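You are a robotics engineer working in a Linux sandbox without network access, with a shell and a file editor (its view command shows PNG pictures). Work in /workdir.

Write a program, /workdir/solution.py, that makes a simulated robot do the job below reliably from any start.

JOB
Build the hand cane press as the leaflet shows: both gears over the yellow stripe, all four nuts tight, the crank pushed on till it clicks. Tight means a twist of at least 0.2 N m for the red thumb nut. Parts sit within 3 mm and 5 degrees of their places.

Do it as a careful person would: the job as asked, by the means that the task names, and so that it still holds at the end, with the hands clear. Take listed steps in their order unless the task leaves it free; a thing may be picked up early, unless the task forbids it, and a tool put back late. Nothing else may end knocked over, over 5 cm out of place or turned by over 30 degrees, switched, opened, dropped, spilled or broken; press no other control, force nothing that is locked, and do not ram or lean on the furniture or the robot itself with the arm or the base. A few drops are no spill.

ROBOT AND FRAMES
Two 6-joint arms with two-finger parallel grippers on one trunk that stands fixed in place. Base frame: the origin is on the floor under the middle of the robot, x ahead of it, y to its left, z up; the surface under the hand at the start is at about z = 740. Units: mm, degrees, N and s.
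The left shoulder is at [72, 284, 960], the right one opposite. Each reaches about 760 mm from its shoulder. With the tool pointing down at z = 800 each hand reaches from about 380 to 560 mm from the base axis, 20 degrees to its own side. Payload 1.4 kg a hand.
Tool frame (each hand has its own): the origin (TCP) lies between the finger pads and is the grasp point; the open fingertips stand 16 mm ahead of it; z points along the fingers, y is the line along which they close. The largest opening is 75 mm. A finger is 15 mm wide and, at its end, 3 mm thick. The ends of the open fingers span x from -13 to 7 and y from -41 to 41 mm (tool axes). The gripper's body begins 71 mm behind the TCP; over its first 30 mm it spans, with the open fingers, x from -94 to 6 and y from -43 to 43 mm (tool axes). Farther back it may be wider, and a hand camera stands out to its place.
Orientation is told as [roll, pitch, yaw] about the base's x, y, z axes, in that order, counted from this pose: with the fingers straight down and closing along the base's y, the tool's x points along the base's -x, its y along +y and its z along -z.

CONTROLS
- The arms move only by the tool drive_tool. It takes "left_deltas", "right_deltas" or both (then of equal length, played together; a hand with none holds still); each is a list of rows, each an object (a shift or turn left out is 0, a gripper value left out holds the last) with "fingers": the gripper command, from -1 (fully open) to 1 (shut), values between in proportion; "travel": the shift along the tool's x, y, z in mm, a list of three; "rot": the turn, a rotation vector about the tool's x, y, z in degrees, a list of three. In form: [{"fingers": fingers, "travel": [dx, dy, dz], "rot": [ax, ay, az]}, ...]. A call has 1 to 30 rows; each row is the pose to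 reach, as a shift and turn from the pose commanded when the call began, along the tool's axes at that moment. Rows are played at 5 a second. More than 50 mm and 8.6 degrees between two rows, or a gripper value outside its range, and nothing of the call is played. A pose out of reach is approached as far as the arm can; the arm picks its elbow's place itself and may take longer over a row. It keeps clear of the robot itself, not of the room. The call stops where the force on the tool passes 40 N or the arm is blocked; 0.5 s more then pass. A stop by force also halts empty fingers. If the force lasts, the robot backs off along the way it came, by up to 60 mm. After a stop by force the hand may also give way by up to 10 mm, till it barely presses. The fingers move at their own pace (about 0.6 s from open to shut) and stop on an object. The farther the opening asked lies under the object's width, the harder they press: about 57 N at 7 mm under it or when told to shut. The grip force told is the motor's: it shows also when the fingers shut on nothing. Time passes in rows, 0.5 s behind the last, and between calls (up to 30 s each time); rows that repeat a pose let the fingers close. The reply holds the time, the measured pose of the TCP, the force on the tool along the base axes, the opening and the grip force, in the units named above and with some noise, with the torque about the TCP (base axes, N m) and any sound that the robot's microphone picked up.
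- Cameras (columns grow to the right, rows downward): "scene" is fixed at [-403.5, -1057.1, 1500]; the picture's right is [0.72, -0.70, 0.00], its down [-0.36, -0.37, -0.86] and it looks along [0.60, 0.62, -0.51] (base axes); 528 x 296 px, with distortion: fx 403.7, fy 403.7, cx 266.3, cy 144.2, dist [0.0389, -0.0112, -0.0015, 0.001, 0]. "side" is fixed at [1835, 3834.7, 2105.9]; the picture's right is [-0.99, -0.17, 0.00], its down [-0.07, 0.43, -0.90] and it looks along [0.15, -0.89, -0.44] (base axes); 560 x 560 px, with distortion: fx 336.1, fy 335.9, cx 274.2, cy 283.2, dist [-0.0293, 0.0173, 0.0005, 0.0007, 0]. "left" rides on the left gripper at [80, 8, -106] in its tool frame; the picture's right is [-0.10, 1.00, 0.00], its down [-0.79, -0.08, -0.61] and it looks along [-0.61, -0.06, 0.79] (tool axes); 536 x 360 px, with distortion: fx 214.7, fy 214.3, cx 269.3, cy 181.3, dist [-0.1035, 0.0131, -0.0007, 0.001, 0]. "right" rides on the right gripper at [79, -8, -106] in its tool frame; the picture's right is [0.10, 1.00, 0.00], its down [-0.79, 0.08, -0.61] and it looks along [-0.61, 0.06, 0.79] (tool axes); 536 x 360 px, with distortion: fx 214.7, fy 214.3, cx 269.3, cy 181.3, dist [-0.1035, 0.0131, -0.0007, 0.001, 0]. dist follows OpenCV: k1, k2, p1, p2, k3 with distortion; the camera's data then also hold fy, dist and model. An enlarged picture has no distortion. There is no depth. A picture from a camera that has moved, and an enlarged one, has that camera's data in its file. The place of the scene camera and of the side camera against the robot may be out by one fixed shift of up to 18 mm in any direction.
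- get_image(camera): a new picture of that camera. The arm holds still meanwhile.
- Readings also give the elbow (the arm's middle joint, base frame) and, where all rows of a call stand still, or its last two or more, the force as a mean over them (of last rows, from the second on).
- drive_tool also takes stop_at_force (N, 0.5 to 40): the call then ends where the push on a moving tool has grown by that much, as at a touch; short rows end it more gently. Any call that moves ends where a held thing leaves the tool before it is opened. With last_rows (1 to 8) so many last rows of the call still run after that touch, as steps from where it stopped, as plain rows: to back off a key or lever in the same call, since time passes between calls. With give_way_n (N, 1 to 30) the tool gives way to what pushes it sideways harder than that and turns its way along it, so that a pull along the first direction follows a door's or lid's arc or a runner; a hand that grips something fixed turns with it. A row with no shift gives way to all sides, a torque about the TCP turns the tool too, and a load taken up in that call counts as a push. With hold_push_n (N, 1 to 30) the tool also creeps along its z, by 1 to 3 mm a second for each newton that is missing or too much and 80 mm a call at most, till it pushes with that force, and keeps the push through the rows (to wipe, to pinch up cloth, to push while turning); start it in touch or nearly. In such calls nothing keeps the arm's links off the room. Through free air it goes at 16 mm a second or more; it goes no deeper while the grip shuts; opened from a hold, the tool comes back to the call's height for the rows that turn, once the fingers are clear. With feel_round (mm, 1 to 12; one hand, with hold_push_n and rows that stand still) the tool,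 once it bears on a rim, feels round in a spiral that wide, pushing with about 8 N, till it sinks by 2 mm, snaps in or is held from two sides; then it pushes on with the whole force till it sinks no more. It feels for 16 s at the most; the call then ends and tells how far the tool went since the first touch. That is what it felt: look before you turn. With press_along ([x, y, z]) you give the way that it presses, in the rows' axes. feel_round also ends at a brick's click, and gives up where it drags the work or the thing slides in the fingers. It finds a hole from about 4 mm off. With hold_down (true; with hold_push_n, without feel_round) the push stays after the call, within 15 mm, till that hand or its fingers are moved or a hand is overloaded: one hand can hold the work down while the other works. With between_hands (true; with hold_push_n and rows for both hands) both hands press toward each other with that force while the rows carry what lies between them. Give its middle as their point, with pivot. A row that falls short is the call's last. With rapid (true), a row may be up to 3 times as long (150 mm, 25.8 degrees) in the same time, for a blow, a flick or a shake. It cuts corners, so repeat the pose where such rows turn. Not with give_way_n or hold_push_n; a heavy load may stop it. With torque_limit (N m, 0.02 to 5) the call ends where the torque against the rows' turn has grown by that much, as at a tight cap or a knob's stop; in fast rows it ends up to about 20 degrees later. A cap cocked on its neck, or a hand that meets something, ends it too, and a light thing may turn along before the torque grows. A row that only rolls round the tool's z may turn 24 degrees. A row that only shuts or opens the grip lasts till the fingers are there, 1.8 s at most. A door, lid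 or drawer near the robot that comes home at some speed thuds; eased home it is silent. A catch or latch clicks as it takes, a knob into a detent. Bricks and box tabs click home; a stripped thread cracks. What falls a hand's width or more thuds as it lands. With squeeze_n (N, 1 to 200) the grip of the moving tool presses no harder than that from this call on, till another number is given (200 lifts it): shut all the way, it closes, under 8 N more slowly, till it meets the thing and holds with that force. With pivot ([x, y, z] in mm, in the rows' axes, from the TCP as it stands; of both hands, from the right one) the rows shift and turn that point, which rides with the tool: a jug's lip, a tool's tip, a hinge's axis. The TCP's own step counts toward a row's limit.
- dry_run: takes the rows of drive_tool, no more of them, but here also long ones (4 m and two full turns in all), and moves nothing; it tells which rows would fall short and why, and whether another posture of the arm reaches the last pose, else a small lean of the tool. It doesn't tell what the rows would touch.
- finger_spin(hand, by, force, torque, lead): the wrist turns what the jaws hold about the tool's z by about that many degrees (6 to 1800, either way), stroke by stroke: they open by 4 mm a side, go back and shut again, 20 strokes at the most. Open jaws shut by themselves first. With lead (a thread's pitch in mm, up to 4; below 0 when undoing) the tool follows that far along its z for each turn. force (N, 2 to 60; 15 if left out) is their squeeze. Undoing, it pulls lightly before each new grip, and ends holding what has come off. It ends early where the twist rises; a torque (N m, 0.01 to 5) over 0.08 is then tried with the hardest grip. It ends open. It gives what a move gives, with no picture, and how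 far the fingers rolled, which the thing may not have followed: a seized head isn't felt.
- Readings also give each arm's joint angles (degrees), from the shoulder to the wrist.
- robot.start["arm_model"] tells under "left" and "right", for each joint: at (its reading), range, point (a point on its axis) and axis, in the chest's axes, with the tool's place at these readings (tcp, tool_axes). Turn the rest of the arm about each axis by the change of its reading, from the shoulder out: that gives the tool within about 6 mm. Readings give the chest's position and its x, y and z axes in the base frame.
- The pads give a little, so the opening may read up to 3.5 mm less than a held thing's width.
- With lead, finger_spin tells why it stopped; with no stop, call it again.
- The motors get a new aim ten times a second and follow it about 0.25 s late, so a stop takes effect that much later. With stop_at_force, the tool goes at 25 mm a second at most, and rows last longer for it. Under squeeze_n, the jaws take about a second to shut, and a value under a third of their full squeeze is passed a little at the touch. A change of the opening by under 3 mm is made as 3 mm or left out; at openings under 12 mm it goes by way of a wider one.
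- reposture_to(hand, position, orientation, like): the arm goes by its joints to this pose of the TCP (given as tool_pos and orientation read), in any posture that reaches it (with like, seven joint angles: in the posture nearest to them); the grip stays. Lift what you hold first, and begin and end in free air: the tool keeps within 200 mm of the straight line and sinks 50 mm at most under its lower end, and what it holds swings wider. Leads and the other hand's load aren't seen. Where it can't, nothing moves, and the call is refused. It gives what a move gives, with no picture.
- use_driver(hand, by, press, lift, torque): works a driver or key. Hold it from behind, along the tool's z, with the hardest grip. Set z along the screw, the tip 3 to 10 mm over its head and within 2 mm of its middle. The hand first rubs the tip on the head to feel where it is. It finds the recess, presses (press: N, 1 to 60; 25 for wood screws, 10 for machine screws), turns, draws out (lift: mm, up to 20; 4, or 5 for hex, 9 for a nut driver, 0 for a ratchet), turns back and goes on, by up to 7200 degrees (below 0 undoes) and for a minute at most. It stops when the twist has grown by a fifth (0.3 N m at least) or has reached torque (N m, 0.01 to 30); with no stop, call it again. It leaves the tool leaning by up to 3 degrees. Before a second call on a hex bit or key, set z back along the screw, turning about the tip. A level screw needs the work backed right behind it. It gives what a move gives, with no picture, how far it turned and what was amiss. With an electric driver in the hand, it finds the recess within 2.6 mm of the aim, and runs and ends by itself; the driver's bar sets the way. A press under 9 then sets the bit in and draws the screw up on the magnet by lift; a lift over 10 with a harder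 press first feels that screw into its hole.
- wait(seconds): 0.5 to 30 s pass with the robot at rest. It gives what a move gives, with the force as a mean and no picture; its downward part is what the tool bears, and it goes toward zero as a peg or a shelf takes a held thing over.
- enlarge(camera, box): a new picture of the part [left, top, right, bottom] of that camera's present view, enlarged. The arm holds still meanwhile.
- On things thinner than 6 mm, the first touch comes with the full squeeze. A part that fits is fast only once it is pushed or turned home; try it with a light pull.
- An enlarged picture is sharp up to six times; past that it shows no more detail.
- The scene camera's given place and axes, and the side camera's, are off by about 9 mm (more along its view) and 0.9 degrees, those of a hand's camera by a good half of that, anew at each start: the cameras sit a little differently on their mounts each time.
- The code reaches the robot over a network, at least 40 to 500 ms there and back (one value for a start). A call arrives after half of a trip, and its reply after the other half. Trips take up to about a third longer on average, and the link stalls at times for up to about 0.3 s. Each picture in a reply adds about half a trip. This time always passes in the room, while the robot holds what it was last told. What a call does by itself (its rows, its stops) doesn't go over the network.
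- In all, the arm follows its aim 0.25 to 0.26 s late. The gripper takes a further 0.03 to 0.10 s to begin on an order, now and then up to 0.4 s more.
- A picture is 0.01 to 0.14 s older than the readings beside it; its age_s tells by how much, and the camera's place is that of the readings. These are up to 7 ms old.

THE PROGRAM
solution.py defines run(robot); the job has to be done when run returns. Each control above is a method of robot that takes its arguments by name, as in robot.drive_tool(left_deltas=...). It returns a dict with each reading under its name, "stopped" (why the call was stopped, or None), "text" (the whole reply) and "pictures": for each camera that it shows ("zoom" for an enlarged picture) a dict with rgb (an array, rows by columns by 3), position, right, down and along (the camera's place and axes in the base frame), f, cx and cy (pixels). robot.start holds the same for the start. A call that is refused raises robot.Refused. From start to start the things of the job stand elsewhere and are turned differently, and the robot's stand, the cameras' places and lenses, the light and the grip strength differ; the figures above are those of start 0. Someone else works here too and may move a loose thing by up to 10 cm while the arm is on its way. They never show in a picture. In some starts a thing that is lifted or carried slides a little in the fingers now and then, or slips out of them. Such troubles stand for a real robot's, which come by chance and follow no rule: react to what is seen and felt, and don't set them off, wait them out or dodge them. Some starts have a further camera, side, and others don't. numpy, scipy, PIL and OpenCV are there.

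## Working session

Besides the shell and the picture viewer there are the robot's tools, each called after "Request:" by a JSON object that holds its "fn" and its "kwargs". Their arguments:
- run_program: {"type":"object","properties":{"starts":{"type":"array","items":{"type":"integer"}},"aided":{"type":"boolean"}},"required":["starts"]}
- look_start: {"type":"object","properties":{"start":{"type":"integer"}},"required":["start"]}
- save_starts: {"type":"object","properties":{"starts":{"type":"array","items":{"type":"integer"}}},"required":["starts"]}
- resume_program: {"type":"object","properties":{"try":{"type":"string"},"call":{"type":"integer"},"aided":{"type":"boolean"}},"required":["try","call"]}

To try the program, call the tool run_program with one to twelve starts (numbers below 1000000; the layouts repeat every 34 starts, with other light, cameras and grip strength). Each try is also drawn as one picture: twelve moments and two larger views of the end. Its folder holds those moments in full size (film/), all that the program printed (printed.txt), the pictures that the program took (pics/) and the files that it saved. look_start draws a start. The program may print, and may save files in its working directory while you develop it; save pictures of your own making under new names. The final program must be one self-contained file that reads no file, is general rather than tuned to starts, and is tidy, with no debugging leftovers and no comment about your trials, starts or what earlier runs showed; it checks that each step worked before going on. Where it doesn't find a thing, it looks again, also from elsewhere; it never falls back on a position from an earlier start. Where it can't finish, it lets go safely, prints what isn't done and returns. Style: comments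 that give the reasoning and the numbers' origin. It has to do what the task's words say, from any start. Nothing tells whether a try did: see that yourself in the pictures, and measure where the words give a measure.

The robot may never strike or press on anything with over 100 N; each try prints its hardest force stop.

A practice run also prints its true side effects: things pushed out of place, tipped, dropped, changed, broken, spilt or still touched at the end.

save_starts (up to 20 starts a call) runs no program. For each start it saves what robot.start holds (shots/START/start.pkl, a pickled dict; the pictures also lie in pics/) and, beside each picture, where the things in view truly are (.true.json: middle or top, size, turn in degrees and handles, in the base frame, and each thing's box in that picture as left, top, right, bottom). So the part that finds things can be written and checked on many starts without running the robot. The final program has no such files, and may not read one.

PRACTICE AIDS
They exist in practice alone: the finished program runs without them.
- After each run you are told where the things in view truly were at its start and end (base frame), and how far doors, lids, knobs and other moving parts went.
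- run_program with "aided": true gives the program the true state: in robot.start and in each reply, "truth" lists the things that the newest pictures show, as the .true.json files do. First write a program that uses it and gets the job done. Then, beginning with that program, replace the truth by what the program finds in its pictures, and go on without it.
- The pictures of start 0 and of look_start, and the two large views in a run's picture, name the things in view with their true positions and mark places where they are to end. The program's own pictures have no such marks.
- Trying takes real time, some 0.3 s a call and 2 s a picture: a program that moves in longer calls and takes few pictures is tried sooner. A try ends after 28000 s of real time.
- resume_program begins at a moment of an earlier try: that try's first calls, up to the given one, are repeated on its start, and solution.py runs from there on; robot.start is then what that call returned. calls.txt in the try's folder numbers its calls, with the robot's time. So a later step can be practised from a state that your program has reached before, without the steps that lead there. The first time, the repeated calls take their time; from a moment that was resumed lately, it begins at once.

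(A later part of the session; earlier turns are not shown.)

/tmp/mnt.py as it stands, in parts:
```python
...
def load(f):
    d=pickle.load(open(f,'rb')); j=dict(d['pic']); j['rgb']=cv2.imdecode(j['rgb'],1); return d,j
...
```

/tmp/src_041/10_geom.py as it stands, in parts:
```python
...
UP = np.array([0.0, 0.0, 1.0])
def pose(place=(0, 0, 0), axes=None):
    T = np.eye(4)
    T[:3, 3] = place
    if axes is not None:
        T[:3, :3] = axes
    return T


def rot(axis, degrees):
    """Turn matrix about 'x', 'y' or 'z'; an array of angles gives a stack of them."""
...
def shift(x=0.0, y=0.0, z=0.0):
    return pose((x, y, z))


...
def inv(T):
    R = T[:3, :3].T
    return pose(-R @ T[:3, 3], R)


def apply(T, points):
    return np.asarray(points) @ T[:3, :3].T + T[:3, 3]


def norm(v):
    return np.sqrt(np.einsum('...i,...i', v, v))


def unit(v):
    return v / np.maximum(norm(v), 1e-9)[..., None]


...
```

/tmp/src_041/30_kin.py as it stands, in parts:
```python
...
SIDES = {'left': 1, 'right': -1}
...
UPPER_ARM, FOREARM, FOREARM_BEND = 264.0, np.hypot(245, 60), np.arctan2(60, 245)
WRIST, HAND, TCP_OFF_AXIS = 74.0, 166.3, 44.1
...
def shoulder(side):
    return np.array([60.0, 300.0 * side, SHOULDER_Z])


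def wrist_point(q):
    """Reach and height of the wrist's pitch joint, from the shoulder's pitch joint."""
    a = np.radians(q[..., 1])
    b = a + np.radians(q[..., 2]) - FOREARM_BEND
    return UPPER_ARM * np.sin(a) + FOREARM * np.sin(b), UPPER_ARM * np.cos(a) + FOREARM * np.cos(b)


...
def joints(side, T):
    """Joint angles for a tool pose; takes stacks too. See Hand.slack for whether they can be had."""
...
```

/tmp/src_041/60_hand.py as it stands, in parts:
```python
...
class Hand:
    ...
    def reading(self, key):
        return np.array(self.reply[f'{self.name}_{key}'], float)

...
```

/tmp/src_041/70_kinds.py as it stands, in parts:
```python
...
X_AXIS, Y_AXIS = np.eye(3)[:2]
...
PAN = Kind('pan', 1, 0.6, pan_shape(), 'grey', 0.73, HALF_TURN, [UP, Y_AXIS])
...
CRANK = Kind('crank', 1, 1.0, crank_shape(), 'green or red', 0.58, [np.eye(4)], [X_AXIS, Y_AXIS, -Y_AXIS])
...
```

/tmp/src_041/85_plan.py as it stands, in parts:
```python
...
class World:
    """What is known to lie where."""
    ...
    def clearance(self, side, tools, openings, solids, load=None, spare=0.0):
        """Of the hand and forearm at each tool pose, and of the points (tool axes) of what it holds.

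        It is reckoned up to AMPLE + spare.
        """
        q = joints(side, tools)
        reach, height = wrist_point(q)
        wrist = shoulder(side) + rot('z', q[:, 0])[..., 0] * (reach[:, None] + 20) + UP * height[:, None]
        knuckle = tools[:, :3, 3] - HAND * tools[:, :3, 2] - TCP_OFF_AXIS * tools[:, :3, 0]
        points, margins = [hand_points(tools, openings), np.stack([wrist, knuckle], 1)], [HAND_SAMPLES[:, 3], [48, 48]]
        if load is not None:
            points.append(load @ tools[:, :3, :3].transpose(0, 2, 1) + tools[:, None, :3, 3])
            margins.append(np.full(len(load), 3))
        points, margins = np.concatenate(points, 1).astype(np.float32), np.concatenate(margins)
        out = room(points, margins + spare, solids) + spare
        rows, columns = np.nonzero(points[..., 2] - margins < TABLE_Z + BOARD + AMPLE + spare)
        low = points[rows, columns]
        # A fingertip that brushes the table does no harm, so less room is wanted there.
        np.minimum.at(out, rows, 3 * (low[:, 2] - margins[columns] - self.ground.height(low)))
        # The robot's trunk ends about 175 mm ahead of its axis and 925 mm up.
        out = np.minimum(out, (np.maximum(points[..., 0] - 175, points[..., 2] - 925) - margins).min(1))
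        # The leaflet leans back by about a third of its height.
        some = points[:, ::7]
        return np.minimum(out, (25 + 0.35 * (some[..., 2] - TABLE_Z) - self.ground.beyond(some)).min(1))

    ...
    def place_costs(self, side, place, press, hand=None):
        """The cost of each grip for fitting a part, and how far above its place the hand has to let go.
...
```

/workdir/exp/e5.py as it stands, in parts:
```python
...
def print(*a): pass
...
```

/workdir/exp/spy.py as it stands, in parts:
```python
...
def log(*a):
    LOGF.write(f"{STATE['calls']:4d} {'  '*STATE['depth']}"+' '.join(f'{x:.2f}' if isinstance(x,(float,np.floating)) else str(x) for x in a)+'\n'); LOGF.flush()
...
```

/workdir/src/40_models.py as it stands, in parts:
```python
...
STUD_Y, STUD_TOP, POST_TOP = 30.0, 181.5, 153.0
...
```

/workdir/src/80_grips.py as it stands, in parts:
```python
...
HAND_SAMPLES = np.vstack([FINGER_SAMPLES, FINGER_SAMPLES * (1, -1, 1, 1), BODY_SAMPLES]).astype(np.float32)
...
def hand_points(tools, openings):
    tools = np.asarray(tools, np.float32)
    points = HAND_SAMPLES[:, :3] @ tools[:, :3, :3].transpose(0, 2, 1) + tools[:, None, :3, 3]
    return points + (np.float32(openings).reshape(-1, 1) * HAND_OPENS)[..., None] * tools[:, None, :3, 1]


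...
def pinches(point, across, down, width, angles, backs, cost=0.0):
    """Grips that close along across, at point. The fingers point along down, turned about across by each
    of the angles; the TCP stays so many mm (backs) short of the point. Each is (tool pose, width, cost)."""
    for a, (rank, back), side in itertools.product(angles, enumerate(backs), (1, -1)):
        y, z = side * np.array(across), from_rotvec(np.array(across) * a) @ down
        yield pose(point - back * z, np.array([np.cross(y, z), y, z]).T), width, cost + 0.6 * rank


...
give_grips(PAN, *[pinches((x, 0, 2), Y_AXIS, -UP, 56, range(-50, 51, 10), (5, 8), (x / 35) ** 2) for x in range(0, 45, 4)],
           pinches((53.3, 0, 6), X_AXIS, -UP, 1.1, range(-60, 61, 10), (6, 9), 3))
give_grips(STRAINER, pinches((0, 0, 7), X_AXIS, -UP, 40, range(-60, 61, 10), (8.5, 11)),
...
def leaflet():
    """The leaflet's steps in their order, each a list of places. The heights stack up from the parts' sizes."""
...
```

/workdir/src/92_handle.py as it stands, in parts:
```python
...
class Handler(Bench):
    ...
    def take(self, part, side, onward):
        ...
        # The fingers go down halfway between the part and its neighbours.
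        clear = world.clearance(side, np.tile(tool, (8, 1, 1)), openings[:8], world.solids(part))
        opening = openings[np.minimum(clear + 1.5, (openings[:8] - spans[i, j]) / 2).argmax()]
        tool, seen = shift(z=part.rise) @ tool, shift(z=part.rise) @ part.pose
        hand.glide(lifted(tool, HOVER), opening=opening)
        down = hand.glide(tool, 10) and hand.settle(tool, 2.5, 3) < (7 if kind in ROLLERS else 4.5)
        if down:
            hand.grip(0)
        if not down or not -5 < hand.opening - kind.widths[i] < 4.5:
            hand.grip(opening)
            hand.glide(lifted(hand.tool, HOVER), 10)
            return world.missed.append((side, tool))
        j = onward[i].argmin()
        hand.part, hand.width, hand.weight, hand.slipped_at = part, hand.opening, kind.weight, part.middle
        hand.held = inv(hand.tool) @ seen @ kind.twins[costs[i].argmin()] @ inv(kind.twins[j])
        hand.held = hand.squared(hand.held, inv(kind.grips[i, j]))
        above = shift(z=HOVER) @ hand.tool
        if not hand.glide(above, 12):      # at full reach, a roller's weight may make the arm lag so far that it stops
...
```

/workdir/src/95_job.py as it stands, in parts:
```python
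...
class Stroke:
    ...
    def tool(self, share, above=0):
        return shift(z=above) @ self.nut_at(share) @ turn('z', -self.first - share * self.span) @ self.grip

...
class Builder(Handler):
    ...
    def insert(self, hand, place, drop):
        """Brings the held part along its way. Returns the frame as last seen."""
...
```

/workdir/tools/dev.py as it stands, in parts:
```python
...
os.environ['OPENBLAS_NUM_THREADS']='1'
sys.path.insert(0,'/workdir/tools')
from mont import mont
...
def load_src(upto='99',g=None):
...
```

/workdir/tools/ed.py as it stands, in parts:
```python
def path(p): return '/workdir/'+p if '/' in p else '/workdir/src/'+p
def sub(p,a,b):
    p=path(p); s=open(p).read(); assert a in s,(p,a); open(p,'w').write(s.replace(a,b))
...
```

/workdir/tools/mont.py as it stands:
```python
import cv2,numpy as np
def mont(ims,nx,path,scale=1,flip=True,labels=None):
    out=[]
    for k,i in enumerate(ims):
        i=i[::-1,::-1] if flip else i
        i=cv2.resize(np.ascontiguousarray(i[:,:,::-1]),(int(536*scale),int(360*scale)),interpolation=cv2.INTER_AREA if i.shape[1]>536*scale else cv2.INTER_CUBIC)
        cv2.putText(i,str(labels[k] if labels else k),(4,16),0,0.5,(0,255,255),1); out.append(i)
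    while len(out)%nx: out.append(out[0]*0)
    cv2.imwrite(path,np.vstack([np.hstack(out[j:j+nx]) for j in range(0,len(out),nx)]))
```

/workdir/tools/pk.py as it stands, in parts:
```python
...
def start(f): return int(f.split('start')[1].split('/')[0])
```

```bash
cd /workdir; cat > /tmp/fa.py <<'E'
import sys; sys.path.insert(0,'/workdir/tools')
from dev import *
g=load_src('85'); globals().update(g)
def report(name,side,press,tool):
    q=joints(side,tool); reach,height=wrist_point(q)
    d=rot('z',q[0])[:,0]
    wrist=shoulder(side)+d*(reach+20)+UP*height
    a=np.radians(q[1]); elbow=shoulder(side)+d*(20+UPPER_ARM*np.sin(a))+UP*UPPER_ARM*np.cos(a)
    knuckle=tool[:3,3]-HAND*tool[:3,2]-TCP_OFF_AXIS*tool[:3,0]
    P=inv(press)
    print(name,'q',q.round(0),'elbow',apply(P,elbow).round(0),'wrist',apply(P,wrist).round(0),'knuckle',apply(P,knuckle).round(0))
    for x in (64,-64):
        for y in (30,-30):
            s=apply(press,np.array([x,y,STUD_TOP]))
            out=[]
            for A,B in ((elbow,wrist),(wrist,knuckle)):
                t=np.clip((s-A)@(B-A)/((B-A)@(B-A)),0,1); out.append((round(float(norm(A+t*(B-A)-s)),1),round(float(t),2)))
            # in the arm's plane: along, aside, up from the wrist
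            v=s-wrist
            print('   stud',x,y,out,'rel wrist',np.array([v@d,v@np.cross(UP,d),v[2]]).round(0))
for name,side,xy,yaw,twin,dz in (('34 R contact',-1,(432,-243),-135,0,7.5),('39 L seated',1,(442,40),-90,1,0),('94 L seated',1,(427,27),-87,1,0),('90 L',1,(438,75),-87,1,-4),('51 L',1,(440,-26),-88,1,12)):
    press=pose((*xy,740),rot('z',yaw))
    report(name,side,press,press@shift(z=28+dz)@PAN.grips[472,twin])
print(PAN.grips[472])
E
python3 /tmp/fa.py; grep -E "TRUTH" runs/029_start51/log.txt | head -3 | cut -c1-100; python3 - <<'E'
import pickle
s=pickle.load(open('/workdir/shots/0/start.pkl','rb')); print(s['arm_model']['right'])
E
```

```text
34 R contact q [  9.  36. 105.  39.  -0. -36.] elbow [ 163. -119.  434.] wrist [ -0.   0. 283.] knuckle [ -0.   0. 209.]
   stud 64 30 [(123.6, 1.0), (75.9, 1.0)] rel wrist [ -34.  -62. -101.]
   stud 64 -30 [(123.6, 1.0), (75.9, 1.0)] rel wrist [ -69.  -14. -101.]
   stud -64 30 [(123.5, 1.0), (75.7, 1.0)] rel wrist [  69.   14. -101.]
   stud -64 -30 [(123.5, 1.0), (75.7, 1.0)] rel wrist [  34.   62. -101.]
39 L seated q [-34.  53.  74.  52.  -0.  56.] elbow [-130. -191.  378.] wrist [  0.   0. 275.] knuckle [  0.   0. 201.]
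   stud 64 30 [(117.4, 1.0), (73.3, 1.0)] rel wrist [ 61. -36. -94.]
   stud 64 -30 [(117.4, 1.0), (73.3, 1.0)] rel wrist [ 11. -70. -94.]
   stud -64 30 [(117.5, 1.0), (73.5, 1.0)] rel wrist [-11.  70. -94.]
   stud -64 -30 [(116.2, 0.93), (73.5, 1.0)] rel wrist [-61.  36. -94.]
94 L seated q [-37.  52.  76.  51.  -0.  50.] elbow [-146. -176.  382.] wrist [  0.   0. 275.] knuckle [  0.   0. 201.]
   stud 64 30 [(117.4, 1.0), (73.3, 1.0)] rel wrist [ 64. -30. -94.]
   stud 64 -30 [(117.4, 1.0), (73.3, 1.0)] rel wrist [ 18. -68. -94.]
   stud -64 30 [(117.5, 1.0), (73.5, 1.0)] rel wrist [-18.  68. -94.]
   stud -64 -30 [(116.0, 0.93), (73.5, 1.0)] rel wrist [-64.  30. -94.]
90 L q [-31.  49.  84.  47.  -0.  56.] elbow [-123. -184.  393.] wrist [  0.   0. 271.] knuckle [  0.   0. 197.]
   stud 64 30 [(114.2, 1.0), (72.3, 1.0)] rel wrist [ 60. -36. -90.]
   stud 64 -30 [(114.2, 1.0), (72.3, 1.0)] rel wrist [ 11. -70. -90.]
   stud -64 30 [(114.3, 1.0), (72.5, 1.0)] rel wrist [-11.  70. -90.]
   stud -64 -30 [(113.9, 0.96), (72.5, 1.0)] rel wrist [-61.  37. -90.]
51 L q [-41.  63.  54.  64.  -0.  47.] elbow [-167. -181.  341.] wrist [  0.  -0. 287.] knuckle [  0.  -0. 213.]
   stud 64 30 [(127.2, 1.0), (77.4, 1.0)] rel wrist [  65.  -27. -106.]
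   stud 64 -30 [(127.2, 1.0), (77.4, 1.0)] rel wrist [  21.  -67. -106.]
   stud -64 30 [(127.3, 1.0), (77.6, 1.0)] rel wrist [ -21.   67. -106.]
   stud -64 -30 [(120.4, 0.84), (77.6, 1.0)] rel wrist [ -65.   27. -106.]
[[[  1.   0.   0.  44.]
  [  0.  -1.   0.   0.]
  [  0.   0.  -1.   7.]
  [  0.   0.   0.   1.]]

 [[ -1.   0.   0. -44.]
  [  0.   1.   0.   0.]
  [  0.   0.  -1.   7.]
  [  0.   0.   0.   1.]]]
 243 TRUTH [434.0, -16.0] -90.00 juice[0,-1,28]y1t0
 288 TRUTH [434.0, -16.0] -90.00 juice[0,0,28]y0t0 pulp[-2,-1,29]y1t0
 314 TRUTH [434.0, -16.0] -90.00 juice[0,0,28]y0t0 pulp[-2,-1,29]y1t0 brass[-65,0,59]y0t0
{'at': [-13.28, 2.39, 0.0, 93.89, 83.44, 89.64, -13.87], 'range': [[-148.0, 173.0], [-88.0, 118.0], [0.0, 0.0], [2.0, 175.0], [-88.0, 88.0], [2.0, 178.0], [-118.0, 118.0]], 'point': [[60.0, -300.0, -40.9], [79.5, -304.6, 0.0], [79.5, -304.6, 0.0], [90.2, -307.1, 263.8], [333.6, -364.6, 296.6], [372.4, -373.7, 222.8], [334.2, -364.5, 187.3]], 'axis': [[0.0, 0.0, 1.0], [0.2298, 0.9732, 0.0], [0.0, 0.0, 0.0], [0.2298, 0.9732, 0.0], [0.2298, 0.9732, 0.0], [-0.9732, 0.2298, -0.0049], [0.0062, 0.005, -1.0]], 'slides': [False, False, False, False, False, False, False], 'tcp': [291.0, -364.3, 56.0], 'tool_axes': [[-0.9999, -0.0103, -0.0062], [-0.0103, 0.9999, 0.0049], [0.0062, 0.005, -1.0]]}
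```

```bash
cd /workdir; ls runs/041_start102; head -c 1500 runs/041_start102/*.txt | head -40; cat tools/off.py | head -50; ls runs | sed 's/_start/ /' | awk '{print $1}' | sort -u | tr '\n' ' '
```

```text
calls.txt
film
film.png
pics
printed.txt
solution.py
==> runs/041_start102/calls.txt <==
1 0.8 s reposture_to
2 1.7 s reposture_to
3 3.4 s drive_tool
4 3.6 s enlarge
5 4.3 s enlarge
6 6.8 s drive_tool
7 8.1 s drive_tool
8 8.3 s enlarge
9 8.6 s enlarge
10 11.2 s drive_tool
11 14.3 s drive_tool
12 14.5 s enlarge
13 17.2 s drive_tool
14 17.4 s enlarge
15 22.1 s drive_tool
16 22.3 s enlarge
17 24.6 s drive_tool
18 24.8 s enlarge
19 27.9 s drive_tool
20 28.0 s enlarge
21 30.6 s drive_tool
22 34.9 s drive_tool
23 35.1 s enlarge
24 38.7 s drive_tool
25 38.9 s enlarge
26 43.7 s drive_tool
27 43.9 s enlarge
28 47.1 s drive_tool
29 47.2 s enlarge
30 49.2 s drive_tool
31 49.4 s enlarge
32 51.1 s drive_tool
33 51.3 s enlarge
34 55.6 s drive_tool
35 59.0 s drive_tool
36 59.2 s enlarge
37 62.5 s drive_tool
38 66.1 s drive_tool
39 66.3 s enlarge
# offline: load sources + spy's restore
import sys; sys.path.insert(0,'/workdir/tools')
from dev import *
def offline(g):
    load_src('99',g); os.makedirs('/tmp/off',exist_ok=True); os.chdir('/tmp/off'); exec(open('/workdir/exp/spy.py').read(),g)
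002 004 005 006 007 008 009 010 011 012 013 014 015 016 017 018 019 020 021 022 023 024 025 026 027 028 029 030 031 032 033 034 035 036 037 038 039 040 041 042 043 
```

```bash
cd /workdir; cat > /tmp/frames.py <<'E'
import glob,re,pickle,sys,json
sys.path.insert(0,'/workdir/tools')
from dev import *
F={}
for f in sorted(glob.glob('/workdir/runs/0[2-4]*/log.txt')):
    s=int(f.split('start')[1].split('/')[0]); t=open(f).read()
    m=re.findall(r'TRUTH \[([-\d.]+), ([-\d.]+)\] ([-\d.]+)',t)
    if m: F[s%34]=tuple(map(float,m[-1]))
print(len(F)); print(F)
g=load_src('85'); globals().update(g)
from truth import load
t=load(0); print(type(t), list(t)[:5] if hasattr(t,'__iter__') else t)
G={}
for s in range(34):
    t=load(s); fr=[v for k,v in (t.items() if isinstance(t,dict) else enumerate(t)) if 'frame' in str(k)+str(v)[:80]]
    print(s,str(fr[0])[:200] if fr else None,F.get(s))
E
python3 /tmp/frames.py; cat tools/truth.py; sed -n 1,60p exp/spy.py | cut -c1-200
```

```text
30
{1: (432.0, 39.0, -89.0), 10: (431.0, 80.0, -86.0), 12: (438.0, -10.0, -90.0), 17: (434.0, -16.0, -90.0), 2: (439.0, 93.0, -87.0), 21: (448.0, 192.0, -85.0), 3: (433.0, 140.0, -86.0), 4: (444.0, 42.0, -88.0), 5: (442.0, 40.0, -90.0), 9: (448.0, 42.0, -88.0), 11: (446.0, 184.0, -85.0), 13: (430.0, 42.0, -89.0), 14: (445.0, -11.0, -91.0), 15: (489.0, -11.0, -92.0), 16: (436.0, 92.0, -88.0), 18: (440.0, 40.0, -89.0), 19: (455.0, 42.0, -88.0), 6: (449.0, 91.0, -88.0), 7: (443.0, 27.0, -87.0), 8: (445.0, 42.0, -89.0), 0: (432.0, -243.0, -135.0), 20: (441.0, 136.0, -86.0), 22: (438.0, 75.0, -87.0), 23: (439.0, 23.0, -87.0), 24: (448.0, 91.0, -88.0), 25: (432.0, 135.0, -86.0), 26: (427.0, 27.0, -87.0), 27: (420.0, 140.0, -91.0), 28: (446.0, 191.0, -87.0), 29: (450.0, 139.0, -90.0)}
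<class 'list'> [{'name': 'black top block', 'centre': [231.0, -379.0, 761.0], 'size': [25.0, 40.0, 26.0], 'yaw': -135.0, 'tilt': 0, 'foot_top_z': [748.0, 774.0], 'box': [21, 75, 54, 112]}, {'name': 'black top block', 'centre': [293.0, -307.0, 761.0], 'size': [25.0, 40.0, 26.0], 'yaw': 178.0, 'tilt': 0, 'foot_top_z': [748.0, 774.0], 'box': [73, 113, 111, 136]}, {'name': 'brass bearing block', 'centre': [225.0, -596.0, 757.0], 'size': [25.0, 40.0, 28.0], 'yaw': -109.0, 'tilt': 20, 'foot_top_z': [740.0, 775.0]}, {'name': 'brass bearing block', 'centre': [319.0, -374.0, 762.0], 'size': [25.0, 40.0, 28.0], 'yaw': 40.0, 'tilt': 0, 'foot_top_z': [748.0, 776.0], 'box': [52, 127, 82, 159]}, {'name': 'clamp bridge', 'centre': [395.0, -544.0, 755.0], 'size': [22.0, 88.0, 14.0], 'yaw': -135.0, 'tilt': 0, 'foot_top_z': [748.0, 762.0], 'box': [19, 169, 36, 200]}]
0 {'name': 'hand press frame', 'centre': [532.0, -334.0, 831.0], 'size': [200.0, 160.0, 182.0], 'yaw': -135.0, 'tilt': 0, 'foot_top_z': [740.0, 922.0], 'box': [54, 176, 176, 313]} (432.0, -243.0, -135.0)
1 {'name': 'hand press frame', 'centre': [613.0, 40.0, 831.0], 'size': [200.0, 160.0, 182.0], 'yaw': -90.0, 'tilt': 0, 'foot_top_z': [740.0, 922.0], 'box': [49, 198, 160, 296]} (432.0, 39.0, -89.0)
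2 {'name': 'hand press frame', 'centre': [613.0, 90.0, 831.0], 'size': [200.0, 160.0, 182.0], 'yaw': -90.0, 'tilt': 0, 'foot_top_z': [740.0, 922.0], 'box': [169, 185, 264, 291]} (439.0, 93.0, -87.0)
3 {'name': 'hand press frame', 'centre': [598.0, 139.0, 831.0], 'size': [200.0, 160.0, 182.0], 'yaw': -89.0, 'tilt': 0, 'foot_top_z': [740.0, 922.0], 'box': [217, 172, 301, 284]} (433.0, 140.0, -86.0)
4 {'name': 'hand press frame', 'centre': [613.0, 40.0, 831.0], 'size': [200.0, 160.0, 182.0], 'yaw': -90.0, 'tilt': 0, 'foot_top_z': [740.0, 922.0], 'box': [208, 189, 283, 284]} (444.0, 42.0, -88.0)
5 {'name': 'hand press frame', 'centre': [606.0, 38.0, 831.0], 'size': [200.0, 160.0, 182.0], 'yaw': -91.0, 'tilt': 0, 'foot_top_z': [740.0, 922.0], 'box': [58, 198, 163, 291]} (442.0, 40.0, -90.0)
6 {'name': 'hand press frame', 'centre': [612.0, 88.0, 831.0], 'size': [200.0, 160.0, 182.0], 'yaw': -90.0, 'tilt': 0, 'foot_top_z': [740.0, 922.0], 'box': [215, 203, 296, 302]} (449.0, 91.0, -88.0)
7 {'name': 'hand press frame', 'centre': [551.0, 29.0, 831.0], 'size': [200.0, 160.0, 182.0], 'yaw': -89.0, 'tilt': 0, 'foot_top_z': [740.0, 922.0], 'box': [179, 161, 283, 279]} (443.0, 27.0, -87.0)
8 {'name': 'hand press frame', 'centre': [613.0, 40.0, 831.0], 'size': [200.0, 160.0, 182.0], 'yaw': -90.0, 'tilt': 0, 'foot_top_z': [740.0, 922.0], 'box': [218, 186, 285, 283]} (445.0, 42.0, -89.0)
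9 {'name': 'hand press frame', 'centre': [613.0, 40.0, 831.0], 'size': [200.0, 160.0, 182.0], 'yaw': -90.0, 'tilt': 0, 'foot_top_z': [740.0, 922.0], 'box': [218, 205, 283, 304]} (448.0, 42.0, -88.0)
10 {'name': 'hand press frame', 'centre': [540.0, 84.0, 831.0], 'size': [200.0, 160.0, 182.0], 'yaw': -87.0, 'tilt': 0, 'foot_top_z': [740.0, 922.0], 'box': [195, 162, 296, 276]} (431.0, 80.0, -86.0)
11 {'name': 'hand press frame', 'centre': [497.0, 181.0, 831.0], 'size': [200.0, 160.0, 182.0], 'yaw': -89.0, 'tilt': 0, 'foot_top_z': [740.0, 922.0], 'box': [182, 155, 291, 270]} (446.0, 184.0, -85.0)
12 {'name': 'hand press frame', 'centre': [563.0, -10.0, 831.0], 'size': [200.0, 160.0, 182.0], 'yaw': -90.0, 'tilt': 0, 'foot_top_z': [740.0, 922.0], 'box': [168, 176, 270, 282]} (438.0, -10.0, -90.0)
13 {'name': 'hand press frame', 'centre': [563.0, 40.0, 831.0], 'size': [200.0, 160.0, 182.0], 'yaw': -90.0, 'tilt': 0, 'foot_top_z': [740.0, 922.0], 'box': [42, 184, 165, 283]} (430.0, 42.0, -89.0)
14 {'name': 'hand press frame', 'centre': [613.0, -10.0, 831.0], 'size': [200.0, 160.0, 182.0], 'yaw': -90.0, 'tilt': 0, 'foot_top_z': [740.0, 922.0], 'box': [217, 203, 288, 283]} (445.0, -11.0, -91.0)
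15 {'name': 'hand press frame', 'centre': [663.0, -10.0, 831.0], 'size': [200.0, 160.0, 182.0], 'yaw': -90.0, 'tilt': 0, 'foot_top_z': [740.0, 922.0], 'box': [219, 222, 284, 291]} (489.0, -11.0, -92.0)
16 {'name': 'hand press frame', 'centre': [563.0, 90.0, 831.0], 'size': [200.0, 160.0, 182.0], 'yaw': -90.0, 'tilt': 0, 'foot_top_z': [740.0, 922.0], 'box': [218, 168, 297, 272]} (436.0, 92.0, -88.0)
17 {'name': 'hand press frame', 'centre': [613.0, -13.0, 831.0], 'size': [200.0, 160.0, 182.0], 'yaw': -89.0, 'tilt': 0, 'foot_top_z': [740.0, 922.0], 'box': [183, 189, 277, 295]} (434.0, -16.0, -90.0)
18 {'name': 'hand press frame', 'centre': [613.0, 40.0, 831.0], 'size': [200.0, 160.0, 182.0], 'yaw': -90.0, 'tilt': 0, 'foot_top_z': [740.0, 922.0], 'box': [186, 194, 274, 279]} (440.0, 40.0, -89.0)
19 {'name': 'hand press frame', 'centre': [613.0, 40.0, 831.0], 'size': [200.0, 160.0, 182.0], 'yaw': -90.0, 'tilt': 0, 'foot_top_z': [740.0, 922.0], 'box': [221, 203, 273, 292]} (455.0, 42.0, -88.0)
20 {'name': 'hand press frame', 'centre': [554.0, 137.0, 831.0], 'size': [200.0, 160.0, 182.0], 'yaw': -89.0, 'tilt': 0, 'foot_top_z': [740.0, 922.0], 'box': [180, 163, 276, 270]} (441.0, 136.0, -86.0)
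21 {'name': 'hand press frame', 'centre': [513.0, 190.0, 831.0], 'size': [200.0, 160.0, 182.0], 'yaw': -90.0, 'tilt': 0, 'foot_top_z': [740.0, 922.0], 'box': [191, 162, 297, 285]} (448.0, 192.0, -85.0)
22 {'name': 'hand press frame', 'centre': [584.0, 77.0, 831.0], 'size': [200.0, 160.0, 182.0], 'yaw': -89.0, 'tilt': 0, 'foot_top_z': [740.0, 922.0], 'box': [160, 173, 266, 290]} (438.0, 75.0, -87.0)
23 {'name': 'hand press frame', 'centre': [573.0, 30.0, 831.0], 'size': [200.0, 160.0, 182.0], 'yaw': -87.0, 'tilt': 0, 'foot_top_z': [740.0, 922.0], 'box': [176, 188, 274, 301]} (439.0, 23.0, -87.0)
24 {'name': 'hand press frame', 'centre': [563.0, 90.0, 831.0], 'size': [200.0, 160.0, 182.0], 'yaw': -90.0, 'tilt': 0, 'foot_top_z': [740.0, 922.0], 'box': [216, 190, 285, 286]} (448.0, 91.0, -88.0)
25 {'name': 'hand press frame', 'centre': [581.0, 132.0, 831.0], 'size': [200.0, 160.0, 182.0], 'yaw': -90.0, 'tilt': 0, 'foot_top_z': [740.0, 922.0], 'box': [187, 175, 282, 285]} (432.0, 135.0, -86.0)
26 {'name': 'hand press frame', 'centre': [565.0, 33.0, 831.0], 'size': [200.0, 160.0, 182.0], 'yaw': -88.0, 'tilt': 0, 'foot_top_z': [740.0, 922.0], 'box': [189, 174, 289, 288]} (427.0, 27.0, -87.0)
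27 {'name': 'hand press frame', 'centre': [529.0, 132.0, 831.0], 'size': [200.0, 160.0, 182.0], 'yaw': -94.0, 'tilt': 0, 'foot_top_z': [740.0, 922.0], 'box': [206, 148, 301, 254]} (420.0, 140.0, -91.0)
28 {'name': 'hand press frame', 'centre': [563.0, 190.0, 831.0], 'size': [200.0, 160.0, 182.0], 'yaw': -90.0, 'tilt': 0, 'foot_top_z': [740.0, 922.0], 'box': [211, 173, 296, 290]} (446.0, 191.0, -87.0)
29 {'name': 'hand press frame', 'centre': [568.0, 132.0, 831.0], 'size': [200.0, 160.0, 182.0], 'yaw': -93.0, 'tilt': 0, 'foot_top_z': [740.0, 922.0], 'box': [189, 176, 285, 282]} (450.0, 139.0, -90.0)
30 {'name': 'hand press frame', 'centre': [613.0, 90.0, 831.0], 'size': [200.0, 160.0, 182.0], 'yaw': -90.0, 'tilt': 0, 'foot_top_z': [740.0, 922.0], 'box': [213, 209, 281, 306]} None
31 {'name': 'hand press frame', 'centre': [625.0, -17.0, 831.0], 'size': [200.0, 160.0, 182.0], 'yaw': -90.0, 'tilt': 0, 'foot_top_z': [740.0, 922.0], 'box': [225, 208, 276, 287]} None
32 {'name': 'hand press frame', 'centre': [613.0, 40.0, 831.0], 'size': [200.0, 160.0, 182.0], 'yaw': -90.0, 'tilt': 0, 'foot_top_z': [740.0, 922.0], 'box': [220, 198, 282, 297]} None
33 {'name': 'hand press frame', 'centre': [559.0, 86.0, 831.0], 'size': [200.0, 160.0, 182.0], 'yaw': -88.0, 'tilt': 0, 'foot_top_z': [740.0, 922.0], 'box': [223, 185, 294, 295]} None
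import json,glob,sys,pickle,os,numpy as np
def load(s):
    things={}
    for f in glob.glob(f'/workdir/shots/{s}/pics/*.true.json'):
        for t in json.load(open(f))['things']:
            things[(t['name'],tuple(t['centre']))]=t
    return [t for k,t in sorted(things.items())]
if __name__=='__main__':
  names=set()
  for s in range(34):
    T=load(s)
    d=pickle.load(open(f'shots/{s}/start.pkl','rb'))
    fr=[t for t in T if 'frame' in t['name']][0]
    names|={t['name'] for t in T}
    print(s,len(T),'frame',fr['centre'][:2],fr['yaw'],'|',' '.join(f"{t['name'].split()[0]}:t{t['tilt']}z{t['foot_top_z'][0]:.0f}" for t in T if (t['tilt']!=0 or t['foot_top_z'][0]<745) and 'frame' not in t['name'] and not ('roller' in t['name'] and t['tilt']==90 and t['foot_top_z'][0]==753)))
  print(names)
# ---- development wrapper: logs, overlays, checkpoints ----
import pickle,time,os,functools,traceback,builtins
np.set_printoptions(precision=1,suppress=True,linewidth=200)
LOGF=open('log.txt','w'); os.makedirs('ov',exist_ok=True); os.makedirs('ck',exist_ok=True)
STATE=dict(calls=0,depth=0,pic=None,t=0.)
def log(*a):
    LOGF.write(f"{STATE['calls']:4d} {'  '*STATE['depth']}"+' '.join(f'{x:.2f}' if isinstance(x,(float,np.floating)) else str(x) for x in a)+'\n'); LOGF.flush()
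SHAPES={k.name:k.shape for k in [*SOUGHT,LONG]}; SHAPES.update(frame=FRAME,cradles=CRADLES,f0=FINGER_SHAPES[0],f1=FINGER_SHAPES[1],body=BODY_SHAPE)
NAMED={**{'S'+n:s for n,s in SHAPES.items()},**{'K'+k.name:k for k in [*SOUGHT,LONG]}}
class Spy:
    def __init__(s,r): s.r=r; s.start=r.start
    def __getattr__(s,n):
        f=getattr(s.r,n)
        if n=='Refused': return f
        def g(**k):
            r=f(**k); STATE['calls']+=1; STATE['t']=r.get('time',STATE['t']); STATE['reply']=r
            if r.get('truth'): STATE['truth']=r['truth']
            if STATE['t']>globals().get('LIMIT',1e9): raise KeyboardInterrupt('time')
            t=r['text']; extra=[l for l in t.split('\n') if l.strip() and not l.startswith(('left_','right_','time','chest')) and 'joints allow' not in l and not l.startswith(('stops so far','hardest 
            if n!='enlarge' and (r['stopped'] or extra): log('!!',n,r['stopped'],' | '.join(extra)[:400])
            return r
        return g
def flush_pic():
    p=STATE['pic']
    if p is None: return
    im=(255*np.clip(p.rgb/255,0,1)**0.8).astype(np.uint8); im=cv2.resize(im,None,fx=2,fy=2,interpolation=cv2.INTER_CUBIC)
    for (S,_),(T,scr) in p.fits.items():
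        k,_=S.seen_edges(apply(inv(T),p.eye)); X=apply(T,S.points[k]); X=X[p.shows(X,scr)]
        for a,b in (p.project(X)[0]*2+.5).round().astype(int): cv2.circle(im,(int(a),int(b)),1,(255,0,255) if S is FRAME else (0,255,255),-1)
    cv2.imwrite(f'ov/{p.n:04d}.jpg',im[::-1,::-1,::-1],[1,88]); STATE['pic']=None
_look,_fit,_like=Hand.look,fit,likeness
def look_(s,*a,**k):
    flush_pic(); p=_look(s,*a,**k); p.n=STATE['calls']; p.fits={}; STATE['pic']=p
    d=dict(STATE['reply']['pictures']['zoom']); d['rgb']=cv2.imencode('.png',d['rgb'])[1]
    pickle.dump(dict(pic=d,camera=p.camera,tool=s.tool,opening=s.opening,gains=s.gains.copy(),side=s.side,held=s.held if s.part else None,kind=s.part.kind.name if s.part else None,
        press=JOB[0].world.press if JOB and JOB[0].world else None,where=STATE.get('where')),open(f'ov/{p.n:04d}.pkl','wb'))
    return p
Hand.look=look_
def fit(picture,shape,T,stiffness,reaches,colour=None,screens=(),belief=None,most=400):
    r=_fit(picture,shape,T,stiffness,reaches,colour,screens,belief,most)
    if not STATE.get('quiet') and hasattr(picture,'fits'):
        if most==600 and len(reaches)>1: return r
        picture.fits[(shape,tuple(np.round(T[:3,3]/40)))]=(r[0],screens)
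        log('fit',[n for n,s in SHAPES.items() if s is shape],r[1],r[2].count,gap(T,r[0]))
    return r
def likeness(picture,kind,T,screens=()):
    r=_like(picture,kind,T,screens)
    if not STATE.get('quiet'): log('likeness',kind.name,*r)
    return r
_best=best_fit
def best_fit(picture,kind,starts,stiffness,mm,screens=()):
    q=STATE.get('quiet'); STATE['quiet']=True
    try: r=_best(picture,kind,starts,stiffness,mm,screens)
    finally: STATE['quiet']=q
    if not q and hasattr(picture,'fits'):
        key=(kind.shape,tuple(np.round(r[2][:3,3]/40)))
        picture.scores=getattr(picture,'scores',{})
        if r[0]>picture.scores.get(key,-1): picture.scores[key]=r[0]; picture.fits[key]=(r[2],screens)
        log('best',kind.name,r[0],r[1],gap(starts[0],r[2]))
    return r
```

```bash
cd /workdir; cp -r src /tmp/src_043; python3 - <<'E'
import sys; sys.path.insert(0,'tools')
from ed import sub
sub('src/85_plan.py','''        points, margins = [hand_points(tools, openings), np.stack([wrist, knuckle], 1)], [HAND_SAMPLES[:, 3], [48, 48]]
''','''        # The knuckle's motor stands out along that joint's axis.
        motor = knuckle + 55 * unit(np.cross(knuckle - wrist, rot('z', q[:, 0])[..., 1]))
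        points, margins = [hand_points(tools, openings), np.stack([wrist, knuckle, motor], 1)], [HAND_SAMPLES[:, 3], [48, 48, MOTOR]]
''')
E
cat > /tmp/pc.py <<'E'
import sys; sys.path.insert(0,'/workdir/tools')
from off import *
import types
g={}; load_src('99',g); globals().update(g)
import inspect
F={0:(432,-243,-135),100:(438,-250,-138),101:(431,-240,-136),102:(427,-238,-133),1:(432,39,-89),12:(438,-10,-90),17:(434,-16,-90),21:(448,192,-85),3:(433,140,-86),15:(489,-11,-92),26:(427,27,-87),27:(420,140,-91),22:(438,75,-87),31:(450,-17,-90)}
st=pickle.load(open('/workdir/shots/0/start.pkl','rb'))
class R: start=st; Refused=Exception
hands={s:g['Hand'].__new__(g['Hand']) for s in (1,-1)}
print([l for l in open('/workdir/src/60_hand.py').read().split('\n') if 'def __init__' in l or 'def slack' in l])
E
python3 /tmp/pc.py; sed -n 1,62p src/60_hand*; grep -n "def slack" -A14 src/60_hand*; cat tools/fake.py | head -50; grep -n "class Ground" -A32 src/75_find*
```

```text
['    def __init__(self, robot, name):', '    def slack(self, tools):']
# ----------------------------------------------------------------------------
# One arm with its gripper and camera. All poses here are true ones, as far as
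# they are known; the motors' readings differ from them by self.error(q).
# ----------------------------------------------------------------------------
WIDEST = 75.0
# How far each joint's aim has to lead before friction lets it move, in degrees (from the readings).
DEADBAND = np.array([0.3, 0.8, 0.65, 0.6, 0.55, 0.55])
# Shaking the aim to and fro, less each row, leaves the joints in the middle of their dead bands.
# The signs make the joints' effects on the tool partly cancel.
SHAKE = DEADBAND * (1, 1, -1, -1, 1, 1)
FADING = (2.5, -2.2, 1.9, -1.6, 1.3, -1.0, 0.7, 0.0)
GIVE = np.degrees(1 / np.array([80, 80, 80, 10, 10, 10.0]))      # degrees that a joint yields for each N m
FINGER_SHAPES = [Shape([p * (1, s, 1) for p in finger_pieces(0)], pitch=30) for s in (1, -1)]
BODY_SHAPE = Shape([box((-94, 8), (-45, 45), (-101, -65))], pitch=30)


class Mishap(Exception):
    """A try has gone wrong, but another may work."""


class Hand:
    def __init__(self, robot, name):
        self.robot, self.name, self.side, self.reply = robot, name, SIDES[name], robot.start
        self.optics = robot.start['pictures'][name]
        self.told_mount = inv(self.read_pose()) @ camera_pose(self.optics)
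        self.mount = self.told_mount        # the camera in tool axes
        self.gains = np.ones(3)             # the camera's colour correction
        self.offsets = np.zeros(6)          # true joint angles less read ones
        self.bias = np.zeros(6)             # what the aims must lead by at rest, beyond the load's share
        self.weight = 0.0                   # of the load, in N
        self.push = np.zeros(3)             # the force that the load is to press with, in N
        self.command = self.read_pose()
        self.read_q = joints(self.side, self.command)
        self.stopped, self.clicked = None, False
        self.mate = None                    # the other hand
        self.part, self.held = None, None   # what it carries, and that part's pose in tool axes
        self.width = 0.0                    # the opening when it took that part
        self.slipped_at = None              # where it was when a part last slipped
        self.retreat = []                   # tool poses that lead out of the press, the last one first

    # -- state ---------------------------------------------------------------
    def reading(self, key):
        return np.array(self.reply[f'{self.name}_{key}'], float)

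    def read_pose(self):
        axes = Rotation.from_euler('xyz', self.reading('orientation'), degrees=True).as_matrix()
        return pose(self.reading('tool_pos'), axes @ TOOL_DOWN)

    def error(self, q):
        return self.offsets + sag(q)

    def slack(self, tools):
        """Degrees to the nearest joint limit at each tool pose. The elbow swings fast near full reach: it counts a third."""
        q = joints(self.side, tools)
        q -= self.error(q)
        return np.minimum((q - LOWEST) / (1, 1, 3, 1, 1, 1), HIGHEST - q).min(-1)

    @property
    def q(self):
        return self.read_q + self.error(self.read_q)

    def droop(self, q):
52:    def slack(self, tools):
53-        """Degrees to the nearest joint limit at each tool pose. The elbow swings fast near full reach: it counts a third."""
54-        q = joints(self.side, tools)
55-        q -= self.error(q)
56-        return np.minimum((q - LOWEST) / (1, 1, 3, 1, 1, 1), HIGHEST - q).min(-1)
57-
58-    @property
59-    def q(self):
60-        return self.read_q + self.error(self.read_q)
61-
62-    def droop(self, q):
63-        """How far the motors' aim has to lie beyond posture q to bear the load and to push there.
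64-
65-        The joints are soft, so this pushes straight where an aim beyond the work would bend the wrist.
66-        """
# logic smoke test with a perfect robot and stubbed vision
import sys; sys.path.insert(0,'/workdir/tools')
from off import *
offline(globals())
def look2(s,*a,**k):
    p=_look(s,*a,**k); p.fits={}; p.n=0; return p
Hand.look=look2
import types
def fit(picture,shape,T,*a,**k): return T,0.8,types.SimpleNamespace(count=400)
right_way_round=lambda p,T,s: T
_c=Builder.caught
Builder.caught=lambda s,h,w: _c(s,h,w) or np.random.rand()<.7
def likeness(*a,**k): return 0.8,1.0
outline_likeness=likeness
def best_fit(p,k,starts,*a,**kk): return 0.9,1.0,starts[0].copy()
Hand.touches=lambda *a: True
def guesses(picture,shape,colour,poses,*a,**k): return [poses[0].copy()]
class Fake:
    start=None; Refused=KeyError; turned=0
    def __init__(s): s.T={}; s.open={'left':75.,'right':75.}; s.t=0; s.rows=0
    def reply(s,stopped=None,text=''):
        r=dict(stopped=stopped,text=text,time=s.t)
        for n,T in s.T.items():
            r.update({n+'_tool_pos':T[:3,3],n+'_orientation':Rotation.from_matrix(T[:3,:3]@TOOL_DOWN).as_euler('xyz',degrees=True),n+'_opening':s.open[n],n+'_contact_force':np.zeros(3),n+'_ft_torque':np.array([0,0,.5*(np.random.rand()<.3)]),n+'_finger_force':0.,n+'_joint angles':np.zeros(7)})
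        return r
    def drive_tool(s,**k):
        stopped=None
        for h in JOB[0].hands.values():
            rows=k.get(h.name+'_deltas')
            if not rows: continue
            assert len(rows)<=30; last=np.eye(4); m=3 if k.get('rapid') else 1
            for r in rows:
                D=pose(r.get('travel',(0,0,0)),from_rotvec(r.get('rot',(0,0,0)))); g=gap(last,D); assert norm(g[:3])<50*m and norm(g[3:])<8.6*m,g; last=D
                if 'fingers' in r: s.open[h.name]=(1-r['fingers'])*37.5 or WIDTH[0]
            s.T[h.name]=h.command@last; s.t+=len(rows)*.2+.5
            if k.get('torque_limit'):
                s.turned+=1
                if s.turned%16 in(14,15,0): stopped='torque'
        return s.reply(stopped,'heard: click' if np.random.rand()<0.3 and STATE.get('where')=='push_on' else '')
    def enlarge(s,camera,box):
        h=[h for h in JOB[0].hands.values() if h.name==camera][0]; C=s.T[camera]@h.told_mount; r=s.reply()
        r['pictures']={'zoom':dict(rgb=np.zeros((36,54,3),np.uint8),position=C[:3,3],right=C[:3,0],down=C[:3,1],along=C[:3,2],f=10,cx=27,cy=18)}; return r
    def wait(s,seconds): return s.reply()
    def reposture_to(s,**k): return s.reply()
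WIDTH=[25.]
_sq=World.pick_costs
def pc(s,side,part,*a,**k):
    c=_sq(s,side,part,*a,**k); return c
_g=Hand.grip
def g(s,o,*a,**k):
152:class Ground:
153-    """The table top and the two boards as convex outlines in the base's x and y, from their colours."""
154-    CELL = 3.0
155-
156-    def __init__(self, pictures, bench):
157-        self.bench = bench
158-        cells = np.stack(np.meshgrid(np.arange(-570, 570, self.CELL), np.arange(-390, 240, self.CELL), [BOARD / 2]), -1)[:, :, 0]
159-        self.cells = apply(bench, cells)
160-        votes = np.zeros((3,) + cells.shape[:2])
161-        for picture in pictures:
162-            u, depth = picture.project(self.cells)
163-            hidden = np.any([outline_mask(picture, shape, T) for shape, T, _ in picture.screens + [(FRAME, bench, 0)]], axis=0)
164-            weight = picture.inside(u) * (1 - sample(hidden.astype(np.float32), u)) * (300 / np.maximum(depth, 150)) ** 4
165-            votes += weight * np.array([np.ones_like(weight), *[sample(picture.colour(c), u) for c in ('wood', 'board')]])
166-        seen, wood, board = votes
167-        board = self.patches(board > 0.5 * seen + 0.01, 5)
168-        self.boards = [self.rectangle(self.cells[half]) for half in (board & (cells[..., 0] < 0), board & (cells[..., 0] > 0))
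169-                       if half.sum() * self.CELL ** 2 > 100 ** 2]
170-        top = board | self.patches(wood > 0.5 * seen + 0.01, 11)
171-        self.table = cv2.convexHull(self.cells[top][:, :2].astype(np.float32))[:, 0]
172-
173-    def patches(self, mask, thinnest):
174-        """A mask without streaks under so many cells wide, and without patches under 60 mm square."""
175-        mask = cv2.morphologyEx(mask.astype(np.uint8), cv2.MORPH_CLOSE, np.ones((3, 3)))
176-        labels, stats = cv2.connectedComponentsWithStats(cv2.morphologyEx(mask, cv2.MORPH_OPEN, np.ones((thinnest,) * 2)))[1:3]
177-        return (labels > 0) & (stats[:, 4] * self.CELL ** 2 > 60 ** 2)[labels]
178-
179-    @staticmethod
180-    def rectangle(points):
181-        """The rectangle round the points along whose sides most of them lie; parts may hide its corners."""
182-        turns = rot('z', np.arange(0, 90, 0.5))[:, :2, :2]
183-        turned = points[::3, :2] @ turns
184-        low, high = turned.min(1), turned.max(1)
```

```bash
cd /workdir; cat > /tmp/pc.py <<'E'
import sys; sys.path.insert(0,'/workdir/tools')
from off import *
import types
g=globals(); load_src('99',g)
F={0:(432,-243,-135),100:(438,-250,-138),101:(427,-245,-135),102:(427,-238,-133),1:(432,39,-89),12:(438,-10,-90),17:(434,-16,-90),21:(448,192,-85),3:(433,140,-86),15:(489,-11,-92),26:(427,27,-87),27:(420,140,-91),22:(438,75,-87),31:(450,-17,-90)}
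class R: start=pickle.load(open('/workdir/shots/0/start.pkl','rb')); Refused=Exception
hands={SIDES[n]:Hand(R,n) for n in SIDES}
class G:
    def height(s,p): return np.full(p.shape[:-1],740.)
    def beyond(s,p): return np.full(p.shape[:-1],-500.)
ks=[int(a) for a in sys.argv[2:]] or list(F)
for k in ks:
    x,y,a=F[k]; W=World(hands); W.ground=G(); W.press=pose((x,y,740),rot('z',a)); out=[]
    for step in leaflet()[:int(sys.argv[1])]:
        for pl in step[:4]:
            r=[]
            for MOTOR in (-100,32):
                best=[]
                for side in (1,-1):
                    c=W.place_costs(side,pl,W.press)[0]+pl.kind.grip_costs[:,None]; i,j=np.unravel_index(c.argmin(),c.shape); best.append((round(float(c[i,j]),1),int(i),int((c<c.min()+3).sum())))
                r.append(best)
            if r[0]!=r[1] or pl.kind is PAN: out.append(f'   {pl.kind.name} {pl.pose[:2,3]} {r[0]} -> {r[1]}')
            if pl.kind is not CRANK: W.parts.append(types.SimpleNamespace(kind=pl.kind,pose=pl.pose,fitted=True)) if False else None
        for pl in step[:step[0].kind.count]:
            p=type('P',(),{})(); p.kind,p.pose,p.fitted=pl.kind,pl.pose,True; W.parts.append(p)
    print(k,F[k]); print('\n'.join(out),flush=True)
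E
time python3 /tmp/pc.py 2
```

```text
0 (432, -243, -135)
   pan [0. 0.] [(inf, 0, 0), (2.7, 472, 4)] -> [(inf, 0, 0), (inf, 0, 0)]
100 (438, -250, -138)
   pan [0. 0.] [(inf, 0, 0), (2.7, 472, 4)] -> [(inf, 0, 0), (inf, 0, 0)]
101 (427, -245, -135)
   pan [0. 0.] [(inf, 0, 0), (2.7, 472, 4)] -> [(inf, 0, 0), (inf, 0, 0)]
102 (427, -238, -133)
   pan [0. 0.] [(inf, 0, 0), (2.7, 472, 4)] -> [(inf, 0, 0), (inf, 0, 0)]
1 (432, 39, -89)
   pan [0. 0.] [(2.7, 472, 4), (4.4, 472, 4)] -> [(2.7, 472, 4), (4.8, 472, 2)]
12 (438, -10, -90)
   pan [0. 0.] [(2.9, 472, 4), (2.7, 472, 4)] -> [(3.3, 472, 3), (2.7, 472, 4)]
17 (434, -16, -90)
   pan [0. 0.] [(3.0, 472, 4), (2.7, 472, 4)] -> [(3.6, 474, 3), (2.7, 472, 4)]
21 (448, 192, -85)
   pan [0. 0.] [(2.7, 472, 4), (inf, 0, 0)] -> [(2.7, 472, 4), (inf, 0, 0)]
3 (433, 140, -86)
   pan [0. 0.] [(2.7, 472, 4), (inf, 0, 0)] -> [(2.7, 472, 4), (inf, 0, 0)]
15 (489, -11, -92)
   pan [0. 0.] [(inf, 0, 0), (inf, 0, 0)] -> [(inf, 0, 0), (inf, 0, 0)]
26 (427, 27, -87)
   pan [0. 0.] [(2.7, 472, 4), (3.1, 472, 4)] -> [(3.3, 474, 3), (3.1, 472, 4)]
27 (420, 140, -91)
   pan [0. 0.] [(2.7, 472, 4), (inf, 0, 0)] -> [(2.7, 472, 4), (inf, 0, 0)]
22 (438, 75, -87)
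   pan [0. 0.] [(2.7, 472, 4), (inf, 0, 0)] -> [(2.7, 472, 4), (inf, 0, 0)]
31 (450, -17, -90)
   pan [0. 0.] [(4.2, 472, 4), (2.7, 472, 4)] -> [(4.2, 472, 3), (2.7, 472, 4)]
real	0m54.753s
user	0m47.815s
sys	0m6.116s
```

```bash
cd /workdir; python3 - <<'E'
import sys; sys.path.insert(0,'tools')
from ed import sub
sub('src/80_grips.py','''           pinches((53.3, 0, 6), X_AXIS, -UP, 1.1, range(-60, 61, 10), (6, 9), 3))''','''           pinches((44, 0, 2), Y_AXIS, -UP, 56, [0], (13, 17), 3),      # by the rim, which keeps the wrist above the studs
           pinches((53.3, 0, 6), X_AXIS, -UP, 1.1, range(-60, 61, 10), (6, 9), 3))''')
sub('src/92_handle.py','''        if not down or not -5 < hand.opening - kind.widths[i] < 4.5:
''','''        # Fingers that a stop has halted may stand at the right width by chance, but they don't press.
        if not down or not -5 < hand.opening - kind.widths[i] < 4.5 or hand.reading('finger_force') < 10:
''')
E
python3 /tmp/pc.py 1 0 100 101 102 1 12 17 26 21; grep -h -o "grip 0 -> [0-9.]* [0-9.]*" runs/03[0-9]*/log.txt runs/02[5-9]*/log.txt | awk '{print int($5/5)*5}' | sort -n | uniq -c
```

```text
0 (432, -243, -135)
   pan [0. 0.] [(inf, 0, 0), (2.7, 472, 6)] -> [(inf, 0, 0), (7.3, 498, 1)]
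100 (438, -250, -138)
   pan [0. 0.] [(inf, 0, 0), (2.7, 472, 6)] -> [(inf, 0, 0), (7.5, 498, 1)]
101 (427, -245, -135)
   pan [0. 0.] [(inf, 0, 0), (2.7, 472, 6)] -> [(inf, 0, 0), (7.2, 498, 1)]
102 (427, -238, -133)
   pan [0. 0.] [(inf, 0, 0), (2.7, 472, 6)] -> [(inf, 0, 0), (6.7, 498, 1)]
1 (432, 39, -89)
   pan [0. 0.] [(2.7, 472, 6), (4.4, 472, 6)] -> [(2.7, 472, 6), (4.8, 472, 4)]
12 (438, -10, -90)
   pan [0. 0.] [(2.9, 472, 6), (2.7, 472, 6)] -> [(3.3, 472, 5), (2.7, 472, 6)]
17 (434, -16, -90)
   pan [0. 0.] [(3.0, 472, 6), (2.7, 472, 6)] -> [(3.6, 474, 5), (2.7, 472, 6)]
26 (427, 27, -87)
   pan [0. 0.] [(2.7, 472, 6), (3.1, 472, 6)] -> [(3.3, 474, 5), (3.1, 472, 6)]
21 (448, 192, -85)
   pan [0. 0.] [(2.7, 472, 6), (inf, 0, 0)] -> [(2.7, 472, 6), (inf, 0, 0)]
      6 0
      1 5
    566 10
    953 15
      1 25
      1 30
     14 35
     91 40
     24 45
    308 50
    421 55
     23 60
```

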